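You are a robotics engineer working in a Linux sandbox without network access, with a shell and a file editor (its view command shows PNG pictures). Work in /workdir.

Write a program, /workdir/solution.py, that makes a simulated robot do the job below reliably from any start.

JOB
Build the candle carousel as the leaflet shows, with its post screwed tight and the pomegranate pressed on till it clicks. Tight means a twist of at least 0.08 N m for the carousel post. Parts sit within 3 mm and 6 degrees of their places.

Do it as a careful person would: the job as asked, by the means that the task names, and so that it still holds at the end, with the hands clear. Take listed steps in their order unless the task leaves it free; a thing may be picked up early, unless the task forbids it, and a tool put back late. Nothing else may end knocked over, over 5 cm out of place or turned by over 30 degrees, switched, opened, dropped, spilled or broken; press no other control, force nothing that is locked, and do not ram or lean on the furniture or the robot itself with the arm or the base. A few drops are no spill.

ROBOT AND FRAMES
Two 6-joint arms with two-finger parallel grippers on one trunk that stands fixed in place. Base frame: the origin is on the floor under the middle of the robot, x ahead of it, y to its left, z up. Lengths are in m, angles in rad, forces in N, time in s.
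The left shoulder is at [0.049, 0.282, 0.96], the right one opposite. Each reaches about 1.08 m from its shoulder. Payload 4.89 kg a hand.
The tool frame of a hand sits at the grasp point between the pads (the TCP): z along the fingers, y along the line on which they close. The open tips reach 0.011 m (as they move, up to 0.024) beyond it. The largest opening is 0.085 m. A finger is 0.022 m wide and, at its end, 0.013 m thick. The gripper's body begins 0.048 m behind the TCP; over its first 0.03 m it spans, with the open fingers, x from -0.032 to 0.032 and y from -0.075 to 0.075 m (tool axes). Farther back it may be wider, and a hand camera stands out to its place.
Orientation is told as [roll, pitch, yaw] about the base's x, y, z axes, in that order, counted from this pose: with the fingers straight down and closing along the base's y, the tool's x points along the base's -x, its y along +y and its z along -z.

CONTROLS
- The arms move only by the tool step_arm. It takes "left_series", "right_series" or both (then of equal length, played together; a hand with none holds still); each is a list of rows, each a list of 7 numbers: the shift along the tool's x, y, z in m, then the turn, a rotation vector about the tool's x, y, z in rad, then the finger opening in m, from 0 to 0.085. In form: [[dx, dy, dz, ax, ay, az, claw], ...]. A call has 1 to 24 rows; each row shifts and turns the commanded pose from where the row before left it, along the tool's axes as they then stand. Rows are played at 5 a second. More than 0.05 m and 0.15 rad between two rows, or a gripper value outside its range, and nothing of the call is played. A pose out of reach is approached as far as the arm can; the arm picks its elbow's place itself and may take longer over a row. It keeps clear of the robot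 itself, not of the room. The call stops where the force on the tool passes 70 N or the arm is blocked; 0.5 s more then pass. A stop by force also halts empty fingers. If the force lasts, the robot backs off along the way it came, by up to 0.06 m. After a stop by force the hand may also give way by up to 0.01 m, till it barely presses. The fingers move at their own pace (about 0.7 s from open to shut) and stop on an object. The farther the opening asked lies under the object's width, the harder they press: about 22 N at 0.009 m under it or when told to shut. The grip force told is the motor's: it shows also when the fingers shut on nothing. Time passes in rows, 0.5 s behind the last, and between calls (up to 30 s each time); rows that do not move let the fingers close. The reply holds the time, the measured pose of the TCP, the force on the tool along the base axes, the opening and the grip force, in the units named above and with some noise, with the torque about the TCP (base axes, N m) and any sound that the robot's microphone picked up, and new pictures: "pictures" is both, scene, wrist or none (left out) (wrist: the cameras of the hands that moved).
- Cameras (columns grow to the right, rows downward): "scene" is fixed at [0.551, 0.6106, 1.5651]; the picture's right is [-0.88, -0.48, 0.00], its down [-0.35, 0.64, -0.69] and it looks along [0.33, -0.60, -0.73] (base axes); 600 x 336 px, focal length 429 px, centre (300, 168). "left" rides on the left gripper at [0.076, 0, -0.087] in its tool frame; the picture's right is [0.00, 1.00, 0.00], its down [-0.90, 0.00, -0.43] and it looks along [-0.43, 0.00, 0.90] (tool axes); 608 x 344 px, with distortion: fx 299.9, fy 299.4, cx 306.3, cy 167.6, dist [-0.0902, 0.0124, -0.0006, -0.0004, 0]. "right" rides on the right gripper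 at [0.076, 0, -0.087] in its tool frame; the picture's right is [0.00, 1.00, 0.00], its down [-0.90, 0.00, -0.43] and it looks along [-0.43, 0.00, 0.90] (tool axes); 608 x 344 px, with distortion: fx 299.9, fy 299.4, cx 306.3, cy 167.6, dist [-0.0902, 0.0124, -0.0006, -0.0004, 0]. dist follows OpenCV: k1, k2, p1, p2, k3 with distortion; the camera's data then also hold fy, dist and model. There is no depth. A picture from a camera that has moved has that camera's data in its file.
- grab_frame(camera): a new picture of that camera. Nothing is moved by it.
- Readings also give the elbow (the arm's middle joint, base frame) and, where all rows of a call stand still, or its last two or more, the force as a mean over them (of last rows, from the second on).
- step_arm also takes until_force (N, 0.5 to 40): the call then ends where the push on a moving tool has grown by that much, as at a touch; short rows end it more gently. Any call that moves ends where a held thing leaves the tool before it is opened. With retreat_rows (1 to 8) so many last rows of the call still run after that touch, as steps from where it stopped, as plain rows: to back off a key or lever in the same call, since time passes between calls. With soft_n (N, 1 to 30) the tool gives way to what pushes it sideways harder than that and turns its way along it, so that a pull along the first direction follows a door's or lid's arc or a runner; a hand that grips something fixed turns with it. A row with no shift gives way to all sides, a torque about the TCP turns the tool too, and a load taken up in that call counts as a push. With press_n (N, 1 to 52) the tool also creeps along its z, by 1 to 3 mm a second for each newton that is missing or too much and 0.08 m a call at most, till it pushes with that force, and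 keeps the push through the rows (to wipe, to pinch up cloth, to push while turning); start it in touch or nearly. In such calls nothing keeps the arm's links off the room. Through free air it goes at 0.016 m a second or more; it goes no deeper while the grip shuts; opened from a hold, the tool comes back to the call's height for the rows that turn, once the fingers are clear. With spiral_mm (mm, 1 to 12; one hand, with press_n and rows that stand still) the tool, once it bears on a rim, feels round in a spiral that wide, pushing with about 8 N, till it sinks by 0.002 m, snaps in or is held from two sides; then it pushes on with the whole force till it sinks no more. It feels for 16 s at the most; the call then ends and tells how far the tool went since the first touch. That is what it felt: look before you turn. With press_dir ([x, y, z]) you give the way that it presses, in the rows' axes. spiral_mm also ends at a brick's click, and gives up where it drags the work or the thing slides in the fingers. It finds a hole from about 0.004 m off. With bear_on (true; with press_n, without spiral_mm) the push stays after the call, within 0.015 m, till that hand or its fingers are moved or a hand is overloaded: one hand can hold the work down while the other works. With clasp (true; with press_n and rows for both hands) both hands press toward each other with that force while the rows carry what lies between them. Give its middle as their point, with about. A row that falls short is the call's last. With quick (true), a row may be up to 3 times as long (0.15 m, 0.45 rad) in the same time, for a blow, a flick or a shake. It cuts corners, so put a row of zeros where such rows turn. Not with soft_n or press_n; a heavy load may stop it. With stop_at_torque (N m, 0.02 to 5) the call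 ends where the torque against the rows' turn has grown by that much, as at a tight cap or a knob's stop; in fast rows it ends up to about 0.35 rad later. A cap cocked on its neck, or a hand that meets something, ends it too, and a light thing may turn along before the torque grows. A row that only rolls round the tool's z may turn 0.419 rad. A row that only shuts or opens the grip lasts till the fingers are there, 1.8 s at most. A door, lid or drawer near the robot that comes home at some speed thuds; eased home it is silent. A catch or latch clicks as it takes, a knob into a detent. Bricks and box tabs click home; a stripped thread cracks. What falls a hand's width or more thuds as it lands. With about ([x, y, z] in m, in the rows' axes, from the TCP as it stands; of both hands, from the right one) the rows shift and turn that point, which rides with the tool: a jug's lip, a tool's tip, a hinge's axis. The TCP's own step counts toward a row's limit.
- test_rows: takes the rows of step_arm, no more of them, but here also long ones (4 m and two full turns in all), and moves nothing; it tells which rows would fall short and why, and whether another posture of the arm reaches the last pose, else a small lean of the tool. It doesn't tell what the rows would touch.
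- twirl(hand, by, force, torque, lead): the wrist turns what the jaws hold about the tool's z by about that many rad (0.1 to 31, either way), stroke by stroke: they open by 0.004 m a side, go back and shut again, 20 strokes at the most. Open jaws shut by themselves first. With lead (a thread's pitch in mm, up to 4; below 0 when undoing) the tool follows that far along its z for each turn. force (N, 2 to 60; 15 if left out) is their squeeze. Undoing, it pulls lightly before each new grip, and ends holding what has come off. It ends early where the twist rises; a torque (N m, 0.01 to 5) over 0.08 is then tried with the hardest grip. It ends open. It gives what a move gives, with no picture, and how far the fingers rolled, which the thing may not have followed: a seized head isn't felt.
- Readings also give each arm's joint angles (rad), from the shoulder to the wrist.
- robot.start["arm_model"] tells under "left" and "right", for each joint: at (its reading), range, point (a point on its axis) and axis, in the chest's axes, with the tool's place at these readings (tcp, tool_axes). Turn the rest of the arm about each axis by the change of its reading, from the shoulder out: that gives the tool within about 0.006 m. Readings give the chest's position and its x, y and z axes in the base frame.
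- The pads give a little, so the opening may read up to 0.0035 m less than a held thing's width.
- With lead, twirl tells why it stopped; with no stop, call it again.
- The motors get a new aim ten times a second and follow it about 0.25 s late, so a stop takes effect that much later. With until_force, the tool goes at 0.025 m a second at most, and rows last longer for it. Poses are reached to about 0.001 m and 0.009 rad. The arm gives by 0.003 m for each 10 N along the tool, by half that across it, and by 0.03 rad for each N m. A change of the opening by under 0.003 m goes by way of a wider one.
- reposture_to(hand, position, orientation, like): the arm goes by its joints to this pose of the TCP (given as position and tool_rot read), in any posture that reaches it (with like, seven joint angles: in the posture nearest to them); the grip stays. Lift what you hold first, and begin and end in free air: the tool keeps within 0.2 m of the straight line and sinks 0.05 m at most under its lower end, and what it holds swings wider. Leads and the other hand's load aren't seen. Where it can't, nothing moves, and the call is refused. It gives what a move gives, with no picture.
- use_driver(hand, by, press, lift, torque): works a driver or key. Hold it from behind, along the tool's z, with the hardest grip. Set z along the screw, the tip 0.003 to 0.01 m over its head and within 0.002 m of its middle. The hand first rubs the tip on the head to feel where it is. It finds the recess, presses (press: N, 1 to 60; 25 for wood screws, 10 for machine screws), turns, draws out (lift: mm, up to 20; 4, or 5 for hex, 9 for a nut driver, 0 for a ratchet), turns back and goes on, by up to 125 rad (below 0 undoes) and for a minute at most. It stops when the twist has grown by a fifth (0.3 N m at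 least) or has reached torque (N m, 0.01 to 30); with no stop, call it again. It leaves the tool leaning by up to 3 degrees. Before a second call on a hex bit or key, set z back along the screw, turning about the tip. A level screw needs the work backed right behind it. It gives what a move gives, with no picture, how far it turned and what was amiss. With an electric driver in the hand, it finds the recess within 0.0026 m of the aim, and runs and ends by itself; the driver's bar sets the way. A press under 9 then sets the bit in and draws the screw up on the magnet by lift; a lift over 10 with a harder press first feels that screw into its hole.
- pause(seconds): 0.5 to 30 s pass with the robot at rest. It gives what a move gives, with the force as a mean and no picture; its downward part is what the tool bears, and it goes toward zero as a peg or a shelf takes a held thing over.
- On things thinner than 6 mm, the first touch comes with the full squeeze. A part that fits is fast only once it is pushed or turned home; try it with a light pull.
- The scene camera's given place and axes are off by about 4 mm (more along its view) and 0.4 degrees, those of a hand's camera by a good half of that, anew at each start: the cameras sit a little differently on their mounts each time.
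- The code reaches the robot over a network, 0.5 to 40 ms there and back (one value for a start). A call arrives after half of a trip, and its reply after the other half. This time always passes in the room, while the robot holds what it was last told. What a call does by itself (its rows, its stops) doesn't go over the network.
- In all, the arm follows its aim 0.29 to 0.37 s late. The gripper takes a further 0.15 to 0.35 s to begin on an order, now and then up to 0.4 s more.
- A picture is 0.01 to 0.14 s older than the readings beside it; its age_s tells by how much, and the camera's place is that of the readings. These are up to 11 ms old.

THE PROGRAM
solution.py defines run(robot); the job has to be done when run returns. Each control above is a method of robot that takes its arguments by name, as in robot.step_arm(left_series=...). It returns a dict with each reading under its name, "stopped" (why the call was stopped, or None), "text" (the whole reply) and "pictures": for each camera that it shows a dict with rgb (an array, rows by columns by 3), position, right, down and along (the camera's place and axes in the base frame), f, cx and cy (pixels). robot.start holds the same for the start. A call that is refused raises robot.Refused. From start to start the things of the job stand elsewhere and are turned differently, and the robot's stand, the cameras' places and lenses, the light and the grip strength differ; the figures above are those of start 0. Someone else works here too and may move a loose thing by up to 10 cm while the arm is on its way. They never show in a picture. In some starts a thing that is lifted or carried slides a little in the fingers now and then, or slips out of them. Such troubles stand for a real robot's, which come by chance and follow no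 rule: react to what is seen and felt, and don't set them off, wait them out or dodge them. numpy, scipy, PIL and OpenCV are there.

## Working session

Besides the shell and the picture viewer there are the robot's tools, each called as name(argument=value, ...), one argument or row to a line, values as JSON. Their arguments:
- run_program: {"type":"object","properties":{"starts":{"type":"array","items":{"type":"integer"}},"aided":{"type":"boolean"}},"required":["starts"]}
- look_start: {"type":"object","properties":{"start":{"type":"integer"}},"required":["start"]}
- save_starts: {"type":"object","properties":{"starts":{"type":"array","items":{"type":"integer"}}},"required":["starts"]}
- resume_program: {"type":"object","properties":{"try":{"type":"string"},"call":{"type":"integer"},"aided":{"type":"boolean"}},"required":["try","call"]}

Start 0 reads:
time: 0.0
left_position: [0.5784, 0.2422, 1.0683]
left_tool_rot: [0.0, 0.0, 0.0]
left_contact_force: [-0.1, 0.0, 0.1]
left_ft_torque: [-0.02, 0.02, 0.01]
left_gripper_width: 0.0852
left_gripper_force: 0.1
left_joint angles: [0.084, 0.108, 0.0, 1.648, 1.756, 1.571, 0.084]
left_elbow: [0.1017, 0.4077, 1.3854]
right_position: [0.6109, -0.3485, 1.0818]
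right_tool_rot: [0.0, 0.0, 0.0]
right_contact_force: [-0.1, -0.5, 0.6]
right_ft_torque: [0.02, -0.03, -0.03]
right_gripper_width: 0.0854
right_gripper_force: 0.0
right_joint angles: [-0.115, 0.122, 0.0, 1.599, 1.719, 1.571, -0.113]
right_elbow: [0.1132, -0.4201, 1.3813]
chest position: [0.0001, -0.0001, 0.96]
chest axes: [[1.0, 0.0, 0.0], [0.0, 1.0, 0.0], [0.0, 0.0, 1.0]]
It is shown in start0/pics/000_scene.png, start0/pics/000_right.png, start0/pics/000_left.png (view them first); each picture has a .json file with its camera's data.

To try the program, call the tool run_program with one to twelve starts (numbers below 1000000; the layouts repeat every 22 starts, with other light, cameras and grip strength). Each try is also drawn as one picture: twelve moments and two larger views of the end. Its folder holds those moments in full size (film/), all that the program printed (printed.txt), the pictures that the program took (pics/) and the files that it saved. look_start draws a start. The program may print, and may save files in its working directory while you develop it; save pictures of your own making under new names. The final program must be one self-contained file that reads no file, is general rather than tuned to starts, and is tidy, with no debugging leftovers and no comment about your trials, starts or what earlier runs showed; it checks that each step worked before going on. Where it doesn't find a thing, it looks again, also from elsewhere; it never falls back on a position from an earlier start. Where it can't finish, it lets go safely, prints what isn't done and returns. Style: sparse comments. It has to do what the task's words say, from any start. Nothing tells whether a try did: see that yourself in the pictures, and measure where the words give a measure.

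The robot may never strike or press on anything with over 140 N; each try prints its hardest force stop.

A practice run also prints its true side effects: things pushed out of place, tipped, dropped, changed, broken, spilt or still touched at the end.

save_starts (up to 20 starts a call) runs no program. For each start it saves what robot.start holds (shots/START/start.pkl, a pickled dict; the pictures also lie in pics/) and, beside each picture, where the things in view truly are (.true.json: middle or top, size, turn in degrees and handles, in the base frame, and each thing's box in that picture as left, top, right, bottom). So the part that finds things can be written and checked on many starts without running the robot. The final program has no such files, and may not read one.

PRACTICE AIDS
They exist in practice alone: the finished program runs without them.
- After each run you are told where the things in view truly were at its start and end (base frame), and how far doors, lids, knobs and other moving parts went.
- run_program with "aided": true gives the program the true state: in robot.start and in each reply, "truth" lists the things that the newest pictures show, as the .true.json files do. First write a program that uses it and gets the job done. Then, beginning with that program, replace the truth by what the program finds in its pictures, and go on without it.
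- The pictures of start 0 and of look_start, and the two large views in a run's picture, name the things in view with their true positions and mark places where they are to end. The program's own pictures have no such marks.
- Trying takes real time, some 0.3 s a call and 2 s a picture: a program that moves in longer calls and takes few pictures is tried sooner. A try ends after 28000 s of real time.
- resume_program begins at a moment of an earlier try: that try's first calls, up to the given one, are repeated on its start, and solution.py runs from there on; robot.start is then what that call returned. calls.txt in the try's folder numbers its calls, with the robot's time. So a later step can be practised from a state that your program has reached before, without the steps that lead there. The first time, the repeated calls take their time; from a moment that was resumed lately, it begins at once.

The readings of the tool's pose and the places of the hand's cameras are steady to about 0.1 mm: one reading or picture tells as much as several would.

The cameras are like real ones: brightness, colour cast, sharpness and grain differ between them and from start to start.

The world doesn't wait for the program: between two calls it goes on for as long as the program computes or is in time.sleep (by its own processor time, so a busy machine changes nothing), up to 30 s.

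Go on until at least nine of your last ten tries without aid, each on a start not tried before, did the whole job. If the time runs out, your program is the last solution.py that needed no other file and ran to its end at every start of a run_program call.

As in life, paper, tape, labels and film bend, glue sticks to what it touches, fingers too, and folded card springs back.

```bash
cd /workdir; ls -la . start0 start0/pics; cat start0/pics/*.json; nproc; free -g; python3 -c "import cv2, scipy, numpy; print(cv2.__version__, scipy.__version__, numpy.__version__)"
```

```text
.:
total 16
drwxr-xr-x  4 agent agent 4096 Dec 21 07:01 .
drwxr-xr-x 22 root  root  4096 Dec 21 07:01 ..
drwxr-xr-x  2 agent agent 4096 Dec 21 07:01 pics
drwxr-xr-x  3 agent agent 4096 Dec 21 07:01 start0

start0:
total 12
drwxr-xr-x 3 agent agent 4096 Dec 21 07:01 .
drwxr-xr-x 4 agent agent 4096 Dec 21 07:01 ..
drwxr-xr-x 2 agent agent 4096 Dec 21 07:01 pics

start0/pics:
total 876
drwxr-xr-x 2 agent agent   4096 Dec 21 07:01 .
drwxr-xr-x 3 agent agent   4096 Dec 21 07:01 ..
-rw-r--r-- 1 agent agent    274 Jan  1  1970 000_left.json
-rw-r--r-- 1 agent agent 264986 Jan  1  1970 000_left.png
-rw-r--r-- 1 agent agent    276 Jan  1  1970 000_right.json
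-rw-r--r-- 1 agent agent 285502 Jan  1  1970 000_right.png
-rw-r--r-- 1 agent agent    197 Jan  1  1970 000_scene.json
-rw-r--r-- 1 agent agent 322809 Jan  1  1970 000_scene.png
{"position": [0.5023, 0.242, 1.1553], "right": [0.0007, 1.0, 0.0006], "down": [0.9026, -0.0009, 0.4305], "along": [0.4305, 0.0002, -0.9026], "f": 299.9, "cx": 306.3, "cy": 167.6, "fy": 299.4, "dist": [-0.0902, 0.0124, -0.0006, -0.0004, 0], "model": "radial", "age_s": 0.106}{"position": [0.5357, -0.3485, 1.1685], "right": [0.0008, 1.0, 0.0009], "down": [0.9026, -0.0012, 0.4305], "along": [0.4305, 0.0005, -0.9026], "f": 299.9, "cx": 306.3, "cy": 167.6, "fy": 299.4, "dist": [-0.0902, 0.0124, -0.0006, -0.0004, 0], "model": "radial", "age_s": 0.116}{"position": [0.551, 0.6106, 1.5651], "right": [-0.8781, -0.4785, 0.0], "down": [-0.347, 0.6367, -0.6887], "along": [0.3295, -0.6047, -0.7251], "f": 428.8, "cx": 300.0, "cy": 168.0, "age_s": 0.119}2
               total        used        free      shared  buff/cache   available
Mem:               3           0           3           0           0           3
Swap:              0           0           0
4.12.0 1.16.1 2.3.5
```

View /workdir/start0/pics/000_scene.png

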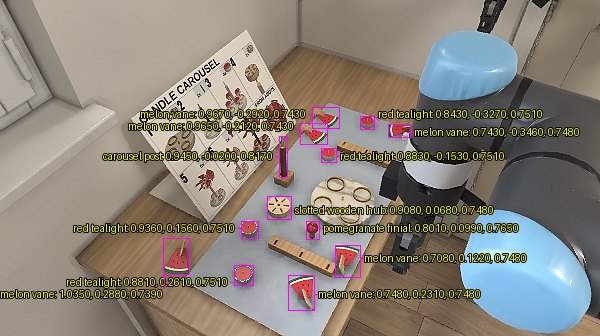

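View /workdir/start0/pics/000_right.png

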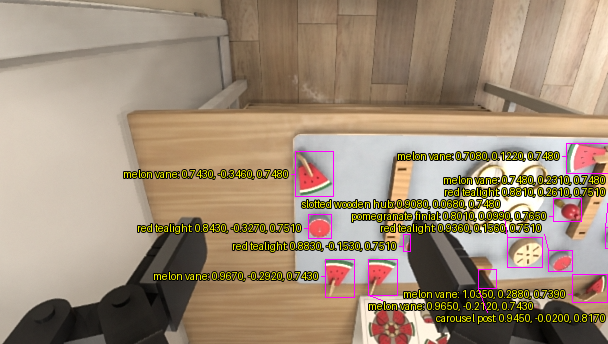

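View /workdir/start0/pics/000_left.png

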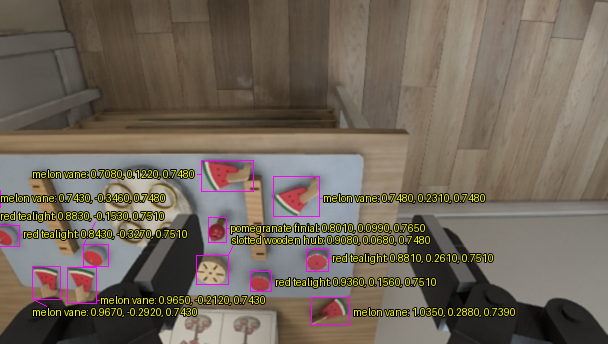

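save_starts(
  starts=[0,1,2,3,4,5,6,7,8,9,10],
)

```text
shots/0: start.pkl, pics/000_scene.true.json, pics/000_right.true.json, pics/000_left.true.json
shots/1: start.pkl, pics/000_scene.true.json, pics/000_right.true.json, pics/000_left.true.json
shots/2: start.pkl, pics/000_scene.true.json, pics/000_right.true.json, pics/000_left.true.json
shots/3: start.pkl, pics/000_scene.true.json, pics/000_right.true.json, pics/000_left.true.json
shots/4: start.pkl, pics/000_scene.true.json, pics/000_right.true.json, pics/000_left.true.json
shots/5: start.pkl, pics/000_scene.true.json, pics/000_right.true.json, pics/000_left.true.json
shots/6: start.pkl, pics/000_scene.true.json, pics/000_right.true.json, pics/000_left.true.json
shots/7: start.pkl, pics/000_scene.true.json, pics/000_right.true.json, pics/000_left.true.json
shots/8: start.pkl, pics/000_scene.true.json, pics/000_right.true.json, pics/000_left.true.json
shots/9: start.pkl, pics/000_scene.true.json, pics/000_right.true.json, pics/000_left.true.json
shots/10: start.pkl, pics/000_scene.true.json, pics/000_right.true.json, pics/000_left.true.json
```

```bash
cd /workdir; ls -R shots/0; cat shots/0/pics/000_scene.true.json; echo; python3 -c "
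import pickle,pprint
s=pickle.load(open('shots/0/start.pkl','rb'))
for k,v in s.items():
    if k=='pictures':
        for c,p in v.items(): print(c,{a:(b if a!='rgb' else b.shape) for a,b in p.items()})
    else: print(k, v)
"
```

```text
shots/0:
pics
start.pkl

shots/0/pics:
000_left.json
000_left.png
000_left.true.json
000_right.json
000_right.png
000_right.true.json
000_scene.json
000_scene.png
000_scene.true.json
{"time_s": 0.0, "things": [{"name": "red tealight", "centre": [0.936, 0.156, 0.751], "size": [0.038, 0.038, 0.024], "yaw": 103.0, "tilt": 0, "foot_top_z": [0.739, 0.763], "box": [241, 221, 258, 238]}, {"name": "red tealight", "centre": [0.881, 0.261, 0.751], "size": [0.038, 0.038, 0.024], "yaw": 13.0, "tilt": 0, "foot_top_z": [0.739, 0.763], "box": [234, 265, 253, 285]}, {"name": "red tealight", "centre": [0.883, -0.153, 0.751], "size": [0.038, 0.038, 0.024], "yaw": 9.0, "tilt": 0, "foot_top_z": [0.739, 0.763], "box": [321, 148, 336, 162]}, {"name": "red tealight", "centre": [0.843, -0.327, 0.751], "size": [0.038, 0.038, 0.024], "yaw": 16.0, "tilt": 0, "foot_top_z": [0.739, 0.763], "box": [360, 116, 374, 129]}, {"name": "slotted wooden hub", "centre": [0.908, 0.068, 0.748], "size": [0.056, 0.056, 0.018], "yaw": 21.0, "tilt": 0, "foot_top_z": [0.739, 0.757], "box": [267, 196, 291, 219]}, {"name": "melon vane", "centre": [0.708, 0.122, 0.748], "size": [0.078, 0.052, 0.033], "yaw": -76.0, "tilt": 27, "foot_top_z": [0.714, 0.782], "box": [335, 245, 360, 277]}, {"name": "melon vane", "centre": [0.748, 0.231, 0.748], "size": [0.078, 0.052, 0.033], "yaw": -46.0, "tilt": 27, "foot_top_z": [0.714, 0.782], "box": [288, 275, 314, 310]}, {"name": "melon vane", "centre": [1.035, 0.288, 0.739], "size": [0.078, 0.052, 0.033], "yaw": 114.0, "tilt": 27, "foot_top_z": [0.705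, 0.773], "box": [163, 238, 189, 274]}, {"name": "melon vane", "centre": [0.967, -0.292, 0.743], "size": [0.078, 0.052, 0.033], "yaw": 172.0, "tilt": 23, "foot_top_z": [0.714, 0.772], "box": [312, 107, 339, 128]}, {"name": "melon vane", "centre": [0.743, -0.346, 0.748], "size": [0.078, 0.052, 0.033], "yaw": 21.0, "tilt": 27, "foot_top_z": [0.714, 0.782], "box": [388, 124, 410, 137]}, {"name": "melon vane", "centre": [0.965, -0.212, 0.743], "size": [0.078, 0.052, 0.033], "yaw": 169.0, "tilt": 23, "foot_top_z": [0.714, 0.772], "box": [300, 123, 327, 144]}, {"name": "carousel post", "centre": [0.945, -0.02, 0.817], "size": [0.016, 0.016, 0.156], "yaw": 0.0, "tilt": 0, "foot_top_z": [0.739, 0.895], "box": [279, 136, 287, 177]}, {"name": "pomegranate finial", "centre": [0.801, 0.099, 0.765], "size": [0.028, 0.028, 0.052], "yaw": -85.0, "tilt": 0, "foot_top_z": [0.739, 0.791], "box": [306, 221, 319, 239]}]}
stopped None
text time: 0.0
left_position: [0.5784, 0.2422, 1.0683]
left_tool_rot: [0.0, 0.0, 0.0]
left_contact_force: [-0.1, 0.0, 0.1]
left_ft_torque: [-0.02, 0.02, 0.01]
left_gripper_width: 0.0852
left_gripper_force: 0.1
left_joint angles: [0.084, 0.108, 0.0, 1.648, 1.756, 1.571, 0.084]
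left_elbow: [0.1017, 0.4077, 1.3854]
right_position: [0.6109, -0.3485, 1.0818]
right_tool_rot: [0.0, 0.0, 0.0]
right_contact_force: [-0.1, -0.5, 0.6]
right_ft_torque: [0.02, -0.03, -0.03]
right_gripper_width: 0.0854
right_gripper_force: 0.0
right_joint angles: [-0.115, 0.122, 0.0, 1.599, 1.719, 1.571, -0.113]
right_elbow: [0.1132, -0.4201, 1.3813]
chest position: [0.0001, -0.0001, 0.96]
chest axes: [[1.0, 0.0, 0.0], [0.0, 1.0, 0.0], [0.0, 0.0, 1.0]]
time 0.0
left_position [0.5784, 0.2422, 1.0683]
left_tool_rot [0.0, 0.0, 0.0]
left_contact_force [-0.1, 0.0, 0.1]
left_ft_torque [-0.02, 0.02, 0.01]
left_gripper_width 0.0852
left_gripper_force 0.1
left_joint angles [0.084, 0.108, 0.0, 1.648, 1.756, 1.571, 0.084]
left_elbow [0.1017, 0.4077, 1.3854]
right_position [0.6109, -0.3485, 1.0818]
right_tool_rot [0.0, 0.0, 0.0]
right_contact_force [-0.1, -0.5, 0.6]
right_ft_torque [0.02, -0.03, -0.03]
right_gripper_width 0.0854
right_gripper_force 0.0
right_joint angles [-0.115, 0.122, 0.0, 1.599, 1.719, 1.571, -0.113]
right_elbow [0.1132, -0.4201, 1.3813]
chest position [0.0001, -0.0001, 0.96]
chest axes [[1.0, 0.0, 0.0], [0.0, 1.0, 0.0], [0.0, 0.0, 1.0]]
scene {'position': array([0.551 , 0.6106, 1.5651]), 'right': array([-0.8781, -0.4785,  0.    ]), 'down': array([-0.347 ,  0.6367, -0.6887]), 'along': array([ 0.3295, -0.6047, -0.7251]), 'f': 428.8, 'cx': 300.0, 'cy': 168.0, 'age_s': 0.119, 'rgb': (336, 600, 3)}
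right {'position': array([ 0.5357, -0.3485,  1.1685]), 'right': array([8.e-04, 1.e+00, 9.e-04]), 'down': array([ 0.9026, -0.0012,  0.4305]), 'along': array([ 4.305e-01,  5.000e-04, -9.026e-01]), 'f': 299.9, 'cx': 306.3, 'cy': 167.6, 'fy': 299.4, 'dist': array([-0.0902,  0.0124, -0.0006, -0.0004,  0.    ]), 'model': 'radial', 'age_s': 0.116, 'rgb': (344, 608, 3)}
left {'position': array([0.5023, 0.242 , 1.1553]), 'right': array([7.e-04, 1.e+00, 6.e-04]), 'down': array([ 9.026e-01, -9.000e-04,  4.305e-01]), 'along': array([ 4.305e-01,  2.000e-04, -9.026e-01]), 'f': 299.9, 'cx': 306.3, 'cy': 167.6, 'fy': 299.4, 'dist': array([-0.0902,  0.0124, -0.0006, -0.0004,  0.    ]), 'model': 'radial', 'age_s': 0.106, 'rgb': (344, 608, 3)}
arm_model {'left': {'at': [0.08343, 0.10838, 0.0, 1.64759, 1.75632, 1.57045, 0.0836], 'range': [[-2.96706, 2.96706], [-1.65806, 1.95477], [0.0, 0.0], [0.03491, 2.86234], [-1.15192, 4.76475], [-2.96706, 2.96706], [-3.05433, 3.05433]], 'point': [[0.06, 0.42, 0.0], [0.0485, 0.2825, 0.0], [0.0485, 0.2825, 0.0], [0.1052, 0.4092, 0.4225], [0.4892, 0.3771, 0.3503], [0.4786, 0.2505, 0.3503], [0.5783, 0.2422, 0.2503]], 'axis': [[0.0, 0.0, -1.0], [0.0833, 0.9965, 0.0], [0.0, 0.0, 0.0], [0.0833, 0.9965, 0.0], [-0.0833, -0.9965, 0.0], [0.9965, -0.0833, 0.0003], [-0.0003, 0.0003, 1.0]], 'slides': [False, False, False, False, False, False, False], 'tcp': [0.5783, 0.2421, 0.1083], 'tool_axes': [[-1.0, -0.0002, -0.0003], [-0.0002, 1.0, -0.0003], [0.0003, -0.0003, -1.0]]}, 'right': {'at': [-0.11432, 0.12147, 0.0, 1.5982, 1.71967, 1.57097, -0.11432], 'range': [[-2.96706, 2.96706], [-1.65806, 1.95477], [0.0, 0.0], [0.03491, 2.86234], [-1.15192, 4.76475], [-2.96706, 2.96706], [-3.05433, 3.05433]], 'point': [[0.06, -0.42, 0.0], [0.0757, -0.2829, 0.0], [0.0757, -0.2829, 0.0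], [0.112, -0.4189, 0.4219], [0.4971, -0.4632, 0.3637], [0.5116, -0.337, 0.3637], [0.6109, -0.3484, 0.2637]], 'axis': [[0.0, 0.0, 1.0], [0.1141, 0.9935, 0.0], [0.0, 0.0, 0.0], [0.1141, 0.9935, 0.0], [-0.1141, -0.9935, 0.0], [-0.9935, 0.1141, 0.0], [0.0, -0.0001, -1.0]], 'slides': [False, False, False, False, False, False, False], 'tcp': [0.6109, -0.3484, 0.1217], 'tool_axes': [[-1.0, 0.0, 0.0], [0.0, 1.0, -0.0001], [0.0, -0.0001, -1.0]]}}
```

```bash
cd /workdir; python3 -c "
import cv2,numpy as np
im=cv2.imread('shots/0/pics/000_scene.png')
cv2.imwrite('v.png',cv2.resize(im[20:336,110:430],None,fx=4,fy=4,interpolation=cv2.INTER_CUBIC))
ims=[cv2.imread(f'shots/{i}/pics/000_scene.png') for i in range(1,11)]
cv2.imwrite('v2.png',np.vstack([np.hstack(ims[i:i+2]) for i in range(0,10,2)]))
"
```

```text
(no output)
```

View /workdir/v.png

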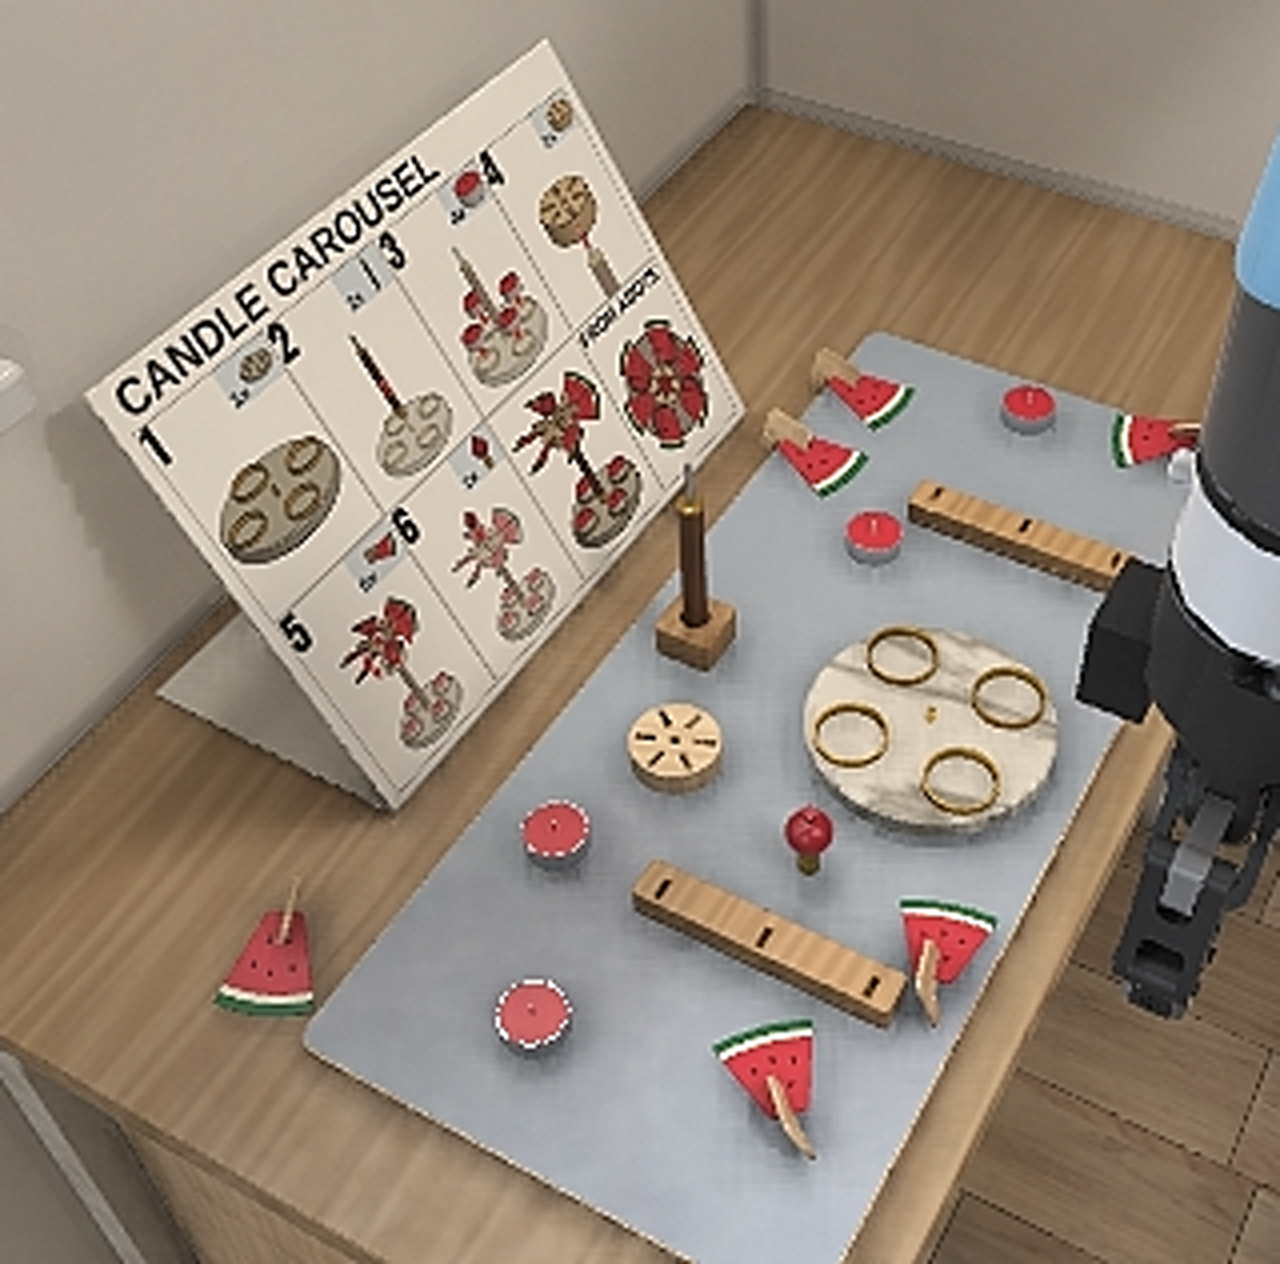

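View /workdir/v2.png

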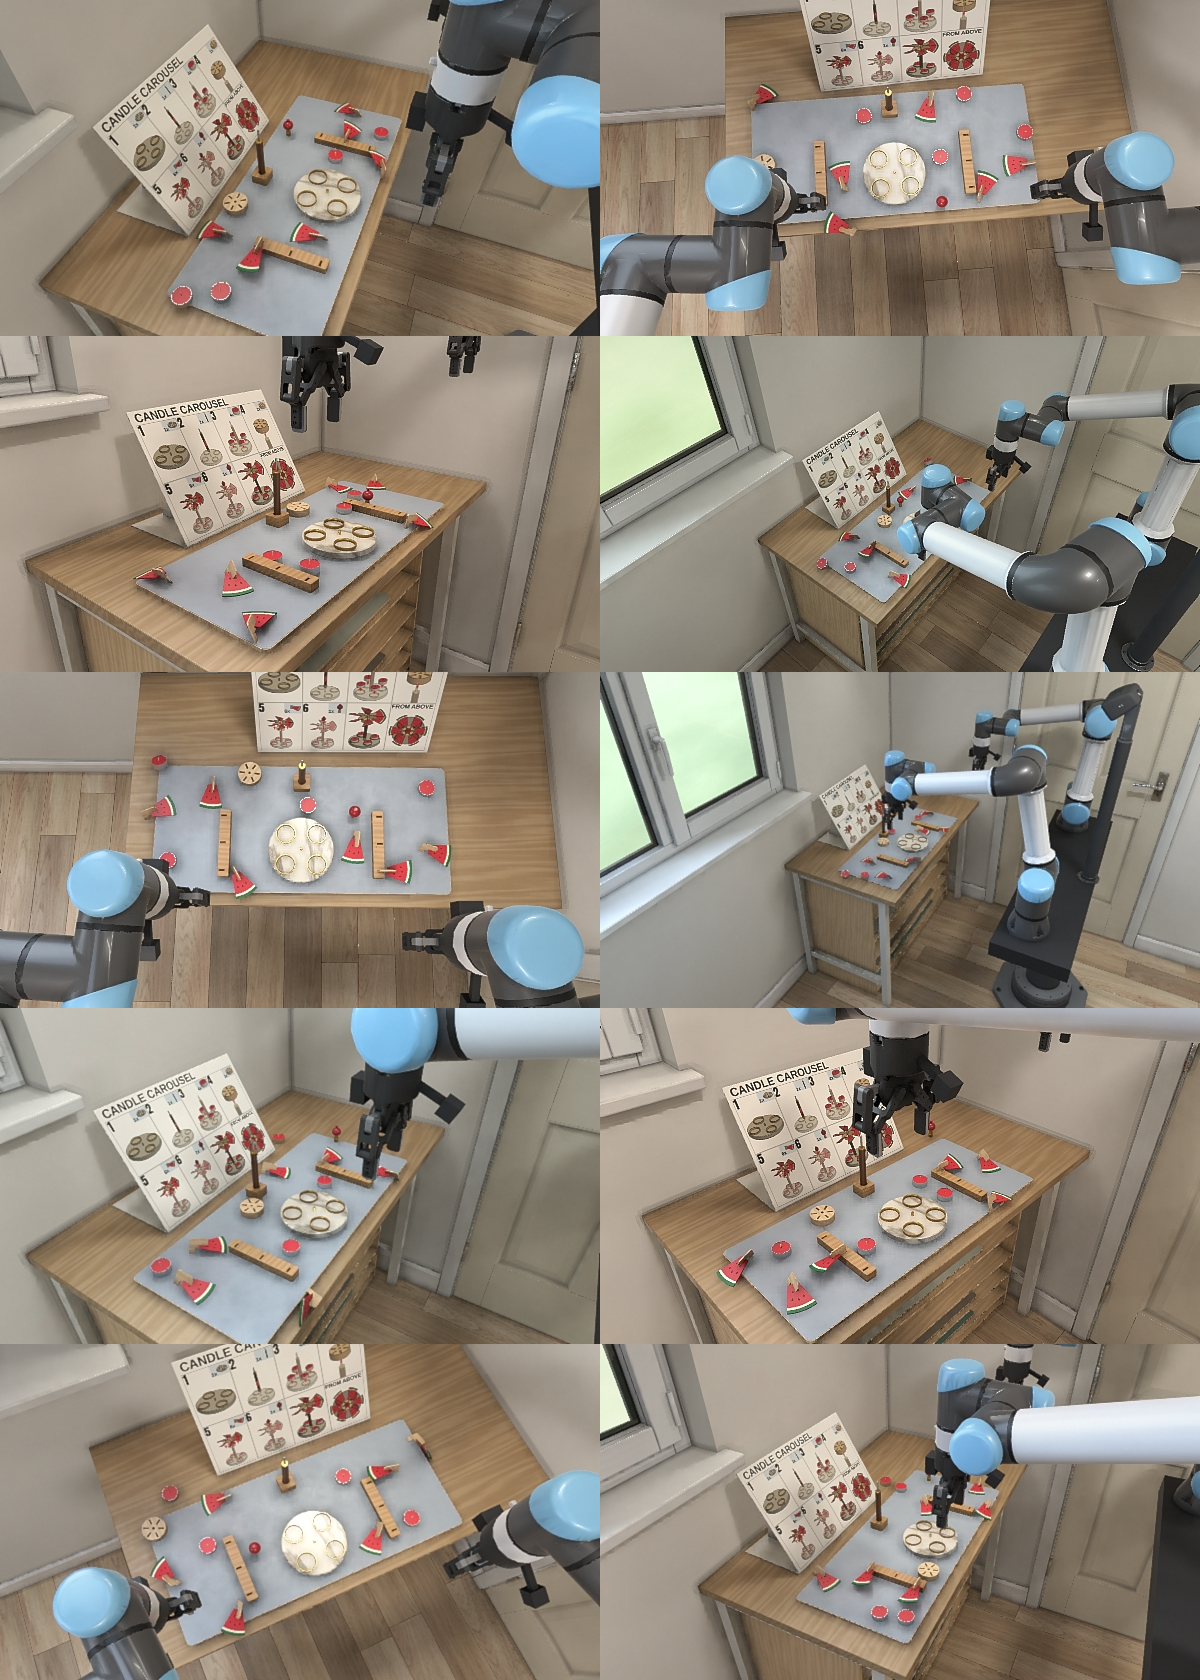

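look_start(
  start=5,
)

```text
time: 0.0
left_position: [0.5914, 0.2537, 1.0114]
left_tool_rot: [0.0, 0.0, 0.0]
left_contact_force: [-0.2, -1.0, 0.3]
left_ft_torque: [-0.03, -0.02, -0.02]
left_gripper_width: 0.0852
left_gripper_force: 0.0
left_joint angles: [0.059, 0.164, 0.0, 1.735, 1.899, 1.571, 0.059]
left_elbow: [0.1281, 0.4103, 1.381]
right_position: [0.5271, -0.1904, 1.0888]
right_tool_rot: [0.0, 0.0, 0.0]
right_contact_force: [-0.3, 0.1, -0.5]
right_ft_torque: [0.02, 0.02, -0.02]
right_gripper_width: 0.0853
right_gripper_force: 0.0
right_joint angles: [0.197, 0.035, 0.0, 1.674, 1.709, 1.571, 0.195]
right_elbow: [0.0736, -0.4094, 1.3871]
chest position: [0.0002, -0.0, 0.96]
chest axes: [[1.0, 0.0, 0.0], [0.0, 1.0, 0.0], [0.0, 0.0, 1.0]]
pictures: runs/002_start5/pics/000_scene.png, runs/002_start5/pics/000_right.png, runs/002_start5/pics/000_left.png
```

```bash
cd /workdir; cat > truth.py <<'E'
import json,sys,pickle
def things(s):
    out=[]
    for c in ['scene','left','right']:
        for t in json.load(open(f'/workdir/shots/{s}/pics/000_{c}.true.json'))['things']:
            if not any(t['name']==o['name'] and t['centre']==o['centre'] for o in out): out.append(t)
    return sorted(out,key=lambda t:t['name'])
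if __name__=='__main__':
  for s in map(int,sys.argv[1:]):
    st=pickle.load(open(f'/workdir/shots/{s}/start.pkl','rb'))
    print('START',s,st['left_position'],st['left_tool_rot'],st['right_position'],st['right_tool_rot'],st['chest position'])
    for t in things(s): print('  ',t['name'][:12],t['centre'],t['yaw'],t['tilt'],t['size'] if s==0 else '', {k:v for k,v in t.items() if k not in('name','centre','yaw','tilt','size','box','foot_top_z')} or '')
E
python3 truth.py 0 1 2 3 4 5 6 7 8 9 10
```

```text
START 0 [0.5784, 0.2422, 1.0683] [0.0, 0.0, 0.0] [0.6109, -0.3485, 1.0818] [0.0, 0.0, 0.0] [0.0001, -0.0001, 0.96]
   carousel pos [0.945, -0.02, 0.817] 0.0 0 [0.016, 0.016, 0.156] 
   melon vane [0.708, 0.122, 0.748] -76.0 27 [0.078, 0.052, 0.033] 
   melon vane [0.748, 0.231, 0.748] -46.0 27 [0.078, 0.052, 0.033] 
   melon vane [1.035, 0.288, 0.739] 114.0 27 [0.078, 0.052, 0.033] 
   melon vane [0.967, -0.292, 0.743] 172.0 23 [0.078, 0.052, 0.033] 
   melon vane [0.743, -0.346, 0.748] 21.0 27 [0.078, 0.052, 0.033] 
   melon vane [0.965, -0.212, 0.743] 169.0 23 [0.078, 0.052, 0.033] 
   pomegranate  [0.801, 0.099, 0.765] -85.0 0 [0.028, 0.028, 0.052] 
   red tealight [0.936, 0.156, 0.751] 103.0 0 [0.038, 0.038, 0.024] 
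   red tealight [0.881, 0.261, 0.751] 13.0 0 [0.038, 0.038, 0.024] 
   red tealight [0.883, -0.153, 0.751] 9.0 0 [0.038, 0.038, 0.024] 
   red tealight [0.843, -0.327, 0.751] 16.0 0 [0.038, 0.038, 0.024] 
   slotted wood [0.908, 0.068, 0.748] 21.0 0 [0.056, 0.056, 0.018] 
START 1 [0.5192, 0.211, 1.0738] [0.0, 0.0, 0.0] [0.5615, -0.2614, 0.9868] [0.0, 0.0, 0.0] [-0.0001, -0.0001, 0.9601]
   carousel boa [0.785, 0.03, 0.746] -90.0 0  
   carousel pos [0.895, 0.03, 0.817] 0.0 0  
   marble carou [0.73, 0.03, 0.753] -90.0 0  
   melon vane [0.921, 0.214, 0.745] -2.0 29  
   melon vane [0.728, 0.149, 0.748] -2.0 27  
   melon vane [0.81, 0.246, 0.759] 90.0 4  
   melon vane [0.642, -0.112, 0.755] -62.0 11  
   melon vane [0.745, -0.186, 0.759] -90.0 4  
   melon vane [0.775, -0.292, 0.748] -23.0 27  
   pomegranate  [0.899, -0.141, 0.765] 80.0 0  
   red tealight [0.902, 0.375, 0.751] -27.0 0  
   red tealight [0.837, 0.339, 0.751] 58.0 0  
   red tealight [0.668, -0.226, 0.751] 129.0 0  
   red tealight [0.753, -0.099, 0.751] 67.0 0  
   slotted wood [0.914, 0.132, 0.748] -85.0 0  
START 2 [0.6321, 0.2323, 0.9854] [0.0, 0.0, 0.0] [0.6213, -0.2858, 0.983] [0.0, 0.0, 0.0] [-0.0001, 0.0001, 0.9597]
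   carousel boa [0.785, 0.03, 0.746] -90.0 0  
   carousel pos [0.895, 0.03, 0.817] 0.0 0  
   marble carou [0.73, 0.03, 0.753] -90.0 0  
   melon vane [0.612, 0.17, 0.741] 65.0 40  
   melon vane [0.954, 0.353, 0.744] -41.0 32  
   melon vane [0.732, 0.158, 0.748] 11.0 27  
   melon vane [0.729, -0.277, 0.748] 92.0 27  
   melon vane [0.679, -0.184, 0.748] -29.0 27  
   melon vane [0.894, -0.068, 0.748] 163.0 27  
   pomegranate  [0.648, -0.076, 0.765] 73.0 0  
   red tealight [0.881, 0.095, 0.751] -161.0 0  
   red tealight [0.761, -0.085, 0.751] 165.0 0  
   red tealight [0.919, -0.161, 0.751] 174.0 0  
   red tealight [0.807, -0.301, 0.751] 175.0 0  
   slotted wood [0.774, 0.347, 0.748] -52.0 0  
START 3 [0.6711, 0.2027, 1.0321] [0.0, 0.0, 0.0] [0.6234, -0.2917, 1.0686] [0.0, 0.0, 0.0] [0.0001, 0.0001, 0.96]
   carousel boa [0.785, 0.03, 0.746] -90.0 0  
   carousel pos [0.895, 0.03, 0.817] 0.0 0  
   marble carou [0.73, 0.03, 0.753] -90.0 0  
   melon vane [0.678, 0.348, 0.748] -57.0 27  
   melon vane [0.791, 0.281, 0.748] 148.0 27  
   melon vane [0.917, 0.346, 0.746] -7.0 29  
   melon vane [0.637, -0.151, 0.748] -103.0 14  
   melon vane [0.913, -0.25, 0.743] 174.0 23  
   melon vane [0.842, -0.336, 0.743] 125.0 23  
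   pomegranate  [0.775, -0.173, 0.765] -97.0 0  
   red tealight [0.711, 0.162, 0.751] 103.0 0  
   red tealight [0.787, 0.178, 0.751] -37.0 0  
   red tealight [0.808, -0.118, 0.751] 27.0 0  
   red tealight [0.834, -0.212, 0.751] -154.0 0  
   slotted wood [0.893, -0.046, 0.748] 110.0 0  
START 4 [0.5368, 0.161, 0.9821] [0.0, 0.0, 0.0] [0.5201, -0.2088, 1.0012] [0.0, 0.0, 0.0] [-0.0, 0.0001, 0.9601]
   carousel boa [0.785, -0.07, 0.746] -90.0 0  
   carousel pos [0.895, -0.07, 0.817] 0.0 0  
   marble carou [0.73, -0.07, 0.753] -90.0 0  
   melon vane [0.651, 0.172, 0.746] -157.0 22  
   melon vane [0.917, 0.136, 0.747] 23.0 22  
   melon vane [0.81, 0.146, 0.759] 90.0 4  
   melon vane [0.642, -0.269, 0.743] -44.0 23  
   melon vane [0.893, -0.198, 0.748] 74.0 27  
   melon vane [0.759, -0.403, 0.743] 38.0 23  
   pomegranate  [0.873, -0.118, 0.765] -103.0 0  
   red tealight [0.905, 0.291, 0.747] 88.0 21  
   red tealight [0.813, 0.244, 0.751] 99.0 0  
   red tealight [0.947, -0.413, 0.749] 17.0 27  
   red tealight [0.882, -0.313, 0.751] 33.0 0  
   slotted wood [0.862, -0.005, 0.748] 16.0 0  
START 5 [0.5914, 0.2537, 1.0114] [0.0, 0.0, 0.0] [0.5271, -0.1904, 1.0888] [0.0, 0.0, 0.0] [0.0002, -0.0, 0.96]
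   carousel boa [0.785, 0.03, 0.746] -90.0 0  
   carousel pos [0.895, 0.03, 0.817] 0.0 0  
   marble carou [0.73, 0.03, 0.753] -90.0 0  
   melon vane [0.657, 0.172, 0.748] -150.0 20  
   melon vane [0.824, 0.373, 0.743] -66.0 23  
   melon vane [0.868, 0.247, 0.748] 176.0 27  
   melon vane [0.68, -0.186, 0.759] -90.0 4  
   melon vane [0.729, -0.285, 0.748] -105.0 29  
   melon vane [0.738, -0.095, 0.748] 173.0 27  
   pomegranate  [0.818, -0.094, 0.765] 165.0 0  
   red tealight [0.702, 0.34, 0.751] 91.0 0  
   red tealight [0.946, 0.378, 0.749] 58.0 30  
   red tealight [0.838, 0.015, 0.751] 180.0 0  
   red tealight [0.884, -0.27, 0.751] 45.0 0  
   slotted wood [0.916, 0.156, 0.748] 145.0 0  
START 6 [0.6607, 0.3304, 1.0414] [0.0, 0.0, 0.0] [0.509, -0.2346, 1.0607] [0.0, 0.0, 0.0] [-0.0001, -0.0001, 0.96]
   carousel boa [0.785, 0.03, 0.746] -90.0 0  
   carousel pos [0.895, 0.03, 0.817] 0.0 0  
   marble carou [0.73, 0.03, 0.753] -90.0 0  
   melon vane [0.662, 0.163, 0.752] 17.0 6  
   melon vane [0.723, 0.328, 0.748] -8.0 27  
   melon vane [0.841, 0.259, 0.748] -17.0 27  
   melon vane [0.797, -0.275, 0.748] 5.0 27  
   melon vane [0.642, -0.162, 0.743] -65.0 23  
   melon vane [0.738, -0.1, 0.748] -173.0 27  
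   pomegranate  [1.028, -0.268, 0.756] -40.0 0  
   red tealight [0.801, 0.366, 0.751] -148.0 0  
   red tealight [0.885, 0.396, 0.746] 9.0 17  
   red tealight [0.817, -0.21, 0.751] 12.0 0  
   red tealight [0.874, -0.016, 0.751] -92.0 0  
   slotted wood [0.863, 0.091, 0.748] -10.0 0  
START 7 [0.534, 0.1701, 1.0393] [0.0, 0.0, 0.0] [0.66, -0.2777, 1.0872] [0.0, 0.0, 0.0] [-0.0001, -0.0001, 0.9601]
   carousel boa [0.785, 0.03, 0.746] -90.0 0  
   carousel pos [0.895, 0.03, 0.817] 0.0 0  
   marble carou [0.73, 0.03, 0.753] -90.0 0  
   melon vane [0.818, 0.337, 0.748] -176.0 27  
   melon vane [0.611, 0.255, 0.747] 97.0 109  
   melon vane [0.866, 0.238, 0.748] -132.0 27  
   melon vane [0.657, -0.22, 0.743] -6.0 23  
   melon vane [0.906, -0.071, 0.748] -153.0 27  
   melon vane [0.81, -0.186, 0.759] -90.0 4  
   pomegranate  [0.851, -0.307, 0.765] -114.0 0  
   red tealight [0.903, 0.334, 0.751] 79.0 0  
   red tealight [0.714, 0.152, 0.751] 143.0 0  
   red tealight [0.771, -0.093, 0.751] 84.0 0  
   red tealight [1.007, -0.232, 0.742] -99.0 0  
   slotted wood [0.863, 0.09, 0.748] -155.0 0  
START 8 [0.5955, 0.207, 1.0728] [0.0, 0.0, 0.0] [0.6553, -0.3386, 1.0816] [0.0, 0.0, 0.0] [-0.0, 0.0001, 0.9599]
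   carousel boa [0.785, 0.03, 0.746] -90.0 0  
   carousel pos [0.895, 0.03, 0.817] 0.0 0  
   marble carou [0.73, 0.03, 0.753] -90.0 0  
   melon vane [0.873, 0.377, 0.744] 96.0 32  
   melon vane [0.745, 0.246, 0.759] 90.0 4  
   melon vane [0.73, 0.338, 0.748] 163.0 27  
   melon vane [0.641, -0.164, 0.748] -83.0 27  
   melon vane [0.757, -0.283, 0.748] 154.0 27  
   melon vane [0.81, -0.186, 0.759] -90.0 4  
   pomegranate  [0.981, -0.313, 0.756] -129.0 0  
   red tealight [0.734, 0.163, 0.751] 44.0 0  
   red tealight [0.848, 0.293, 0.751] -47.0 0  
   red tealight [0.82, -0.091, 0.751] 168.0 0  
   red tealight [0.739, -0.091, 0.751] 102.0 0  
   slotted wood [0.88, 0.166, 0.748] 178.0 0  
START 9 [0.663, 0.3522, 0.9841] [0.0, 0.0, 0.0] [0.5347, -0.1681, 1.0347] [0.0, 0.0, 0.0] [-0.0001, -0.0001, 0.96]
   carousel boa [0.785, 0.03, 0.746] -90.0 0  
   carousel pos [0.895, 0.03, 0.817] 0.0 0  
   marble carou [0.73, 0.03, 0.753] -90.0 0  
   melon vane [0.646, 0.26, 0.745] 142.0 37  
   melon vane [0.921, 0.2, 0.748] 86.0 27  
   melon vane [0.801, 0.37, 0.746] 27.0 40  
   melon vane [0.684, -0.105, 0.748] 136.0 27  
   melon vane [0.848, -0.32, 0.749] -175.0 90  
   melon vane [0.825, -0.2, 0.754] 77.0 8  
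   pomegranate  [0.769, 0.162, 0.765] -138.0 0  
   red tealight [0.824, 0.259, 0.751] -14.0 0  
   red tealight [0.986, 0.298, 0.742] 67.0 0  
   red tealight [0.69, -0.206, 0.751] -22.0 0  
   red tealight [0.852, -0.104, 0.751] -124.0 0  
   slotted wood [0.913, 0.36, 0.748] -174.0 0  
START 10 [0.5994, 0.2498, 1.0272] [0.0, 0.0, 0.0] [0.6423, -0.3465, 1.0128] [0.0, 0.0, 0.0] [-0.0, -0.0, 0.9601]
   carousel boa [0.785, 0.03, 0.746] -90.0 0  
   carousel pos [0.895, 0.03, 0.817] 0.0 0  
   marble carou [0.73, 0.03, 0.753] -90.0 0  
   melon vane [0.68, 0.246, 0.759] 90.0 4  
   melon vane [0.909, 0.296, 0.748] 164.0 27  
   melon vane [0.81, 0.246, 0.759] 90.0 4  
   melon vane [0.639, -0.185, 0.747] 98.0 47  
   melon vane [0.703, -0.299, 0.743] 103.0 23  
   melon vane [0.808, -0.114, 0.748] 132.0 27  
   pomegranate  [0.868, -0.273, 0.765] -84.0 0  
   red tealight [0.725, 0.336, 0.751] 46.0 0  
   red tealight [0.664, 0.32, 0.751] 92.0 0  
   red tealight [0.996, -0.199, 0.742] 15.0 0  
   red tealight [0.926, -0.176, 0.751] 52.0 0  
   slotted wood [0.68, 0.155, 0.748] 15.0 0  
```

View /workdir/runs/002_start5/pics/000_scene.png

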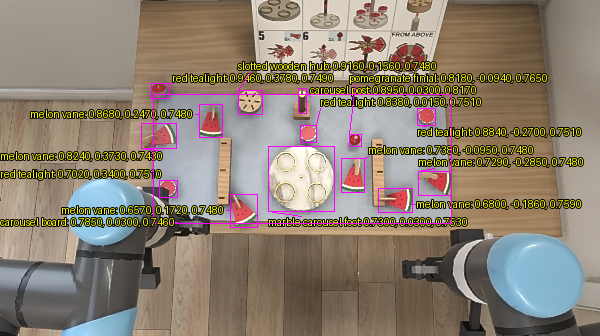

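```bash
cd /workdir; cat shots/5/pics/000_scene.true.json | python3 -m json.tool --compact | sed 's/},{/\n/g'; ls -R runs; ls pics
```

```text
{"time_s":0.0,"things":[{"name":"red tealight","centre":[0.702,0.34,0.751],"size":[0.038,0.038,0.024],"yaw":91.0,"tilt":0,"foot_top_z":[0.739,0.763],"box":[159,180,177,197]
"name":"red tealight","centre":[0.946,0.378,0.749],"size":[0.038,0.038,0.024],"yaw":58.0,"tilt":30,"foot_top_z":[0.726,0.773],"box":[151,83,168,98]
"name":"red tealight","centre":[0.838,0.015,0.751],"size":[0.038,0.038,0.024],"yaw":180.0,"tilt":0,"foot_top_z":[0.739,0.763],"box":[300,125,316,142]
"name":"red tealight","centre":[0.884,-0.27,0.751],"size":[0.038,0.038,0.024],"yaw":45.0,"tilt":0,"foot_top_z":[0.739,0.763],"box":[417,108,435,125]
"name":"slotted wooden hub","centre":[0.916,0.156,0.748],"size":[0.056,0.056,0.018],"yaw":145.0,"tilt":0,"foot_top_z":[0.739,0.757],"box":[238,90,262,114]
"name":"melon vane","centre":[0.657,0.172,0.748],"size":[0.078,0.052,0.033],"yaw":-150.0,"tilt":20,"foot_top_z":[0.716,0.779],"box":[230,194,257,227]
"name":"melon vane","centre":[0.824,0.373,0.743],"size":[0.078,0.052,0.033],"yaw":-66.0,"tilt":23,"foot_top_z":[0.714,0.772],"box":[141,123,176,148]
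"name":"melon vane","centre":[0.868,0.247,0.748],"size":[0.078,0.052,0.033],"yaw":176.0,"tilt":27,"foot_top_z":[0.714,0.782],"box":[199,104,222,137]
"name":"melon vane","centre":[0.68,-0.186,0.759],"size":[0.078,0.052,0.033],"yaw":-90.0,"tilt":4,"foot_top_z":[0.741,0.778],"box":[378,188,412,212]
"name":"melon vane","centre":[0.729,-0.285,0.748],"size":[0.078,0.052,0.033],"yaw":-105.0,"tilt":29,"foot_top_z":[0.713,0.782],"box":[418,171,451,195]
"name":"melon vane","centre":[0.738,-0.095,0.748],"size":[0.078,0.052,0.033],"yaw":173.0,"tilt":27,"foot_top_z":[0.714,0.782],"box":[341,158,364,192]
"name":"carousel post","centre":[0.895,0.03,0.817],"size":[0.016,0.016,0.156],"yaw":0.0,"tilt":0,"foot_top_z":[0.739,0.895],"box":[298,88,306,113]
"name":"pomegranate finial","centre":[0.818,-0.094,0.765],"size":[0.028,0.028,0.052],"yaw":165.0,"tilt":0,"foot_top_z":[0.739,0.791],"box":[349,134,361,146]
"name":"marble carousel foot","centre":[0.73,0.03,0.753],"size":[0.154,0.154,0.029],"yaw":-90.0,"tilt":0,"foot_top_z":[0.739,0.768],"box":[268,146,334,211]
"name":"carousel board","centre":[0.785,0.03,0.746],"size":[0.7,0.31,0.033],"yaw":-90.0,"tilt":0,"foot_top_z":[0.73,0.763],"box":[153,94,451,223]}]}
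runs:
002_start5

runs/002_start5:
pics

runs/002_start5/pics:
000_left.json
000_left.png
000_right.json
000_right.png
000_scene.json
000_scene.png
```

save_starts(
  starts=[11,12,13,14,15,16,17,18,19,20,21,22,23],
)

```text
shots/11: start.pkl, pics/000_scene.true.json, pics/000_right.true.json, pics/000_left.true.json
shots/12: start.pkl, pics/000_scene.true.json, pics/000_right.true.json, pics/000_left.true.json
shots/13: start.pkl, pics/000_scene.true.json, pics/000_right.true.json, pics/000_left.true.json
shots/14: start.pkl, pics/000_scene.true.json, pics/000_right.true.json, pics/000_left.true.json
shots/15: start.pkl, pics/000_scene.true.json, pics/000_right.true.json, pics/000_left.true.json
shots/16: start.pkl, pics/000_scene.true.json, pics/000_right.true.json, pics/000_left.true.json
shots/17: start.pkl, pics/000_scene.true.json, pics/000_right.true.json, pics/000_left.true.json
shots/18: start.pkl, pics/000_scene.true.json, pics/000_right.true.json, pics/000_left.true.json
shots/19: start.pkl, pics/000_scene.true.json, pics/000_right.true.json, pics/000_left.true.json
shots/20: start.pkl, pics/000_scene.true.json, pics/000_right.true.json, pics/000_left.true.json
shots/21: start.pkl, pics/000_scene.true.json, pics/000_right.true.json, pics/000_left.true.json
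shots/22: start.pkl, pics/000_scene.true.json, pics/000_right.true.json, pics/000_left.true.json
shots/23: start.pkl, pics/000_scene.true.json, pics/000_right.true.json, pics/000_left.true.json
```

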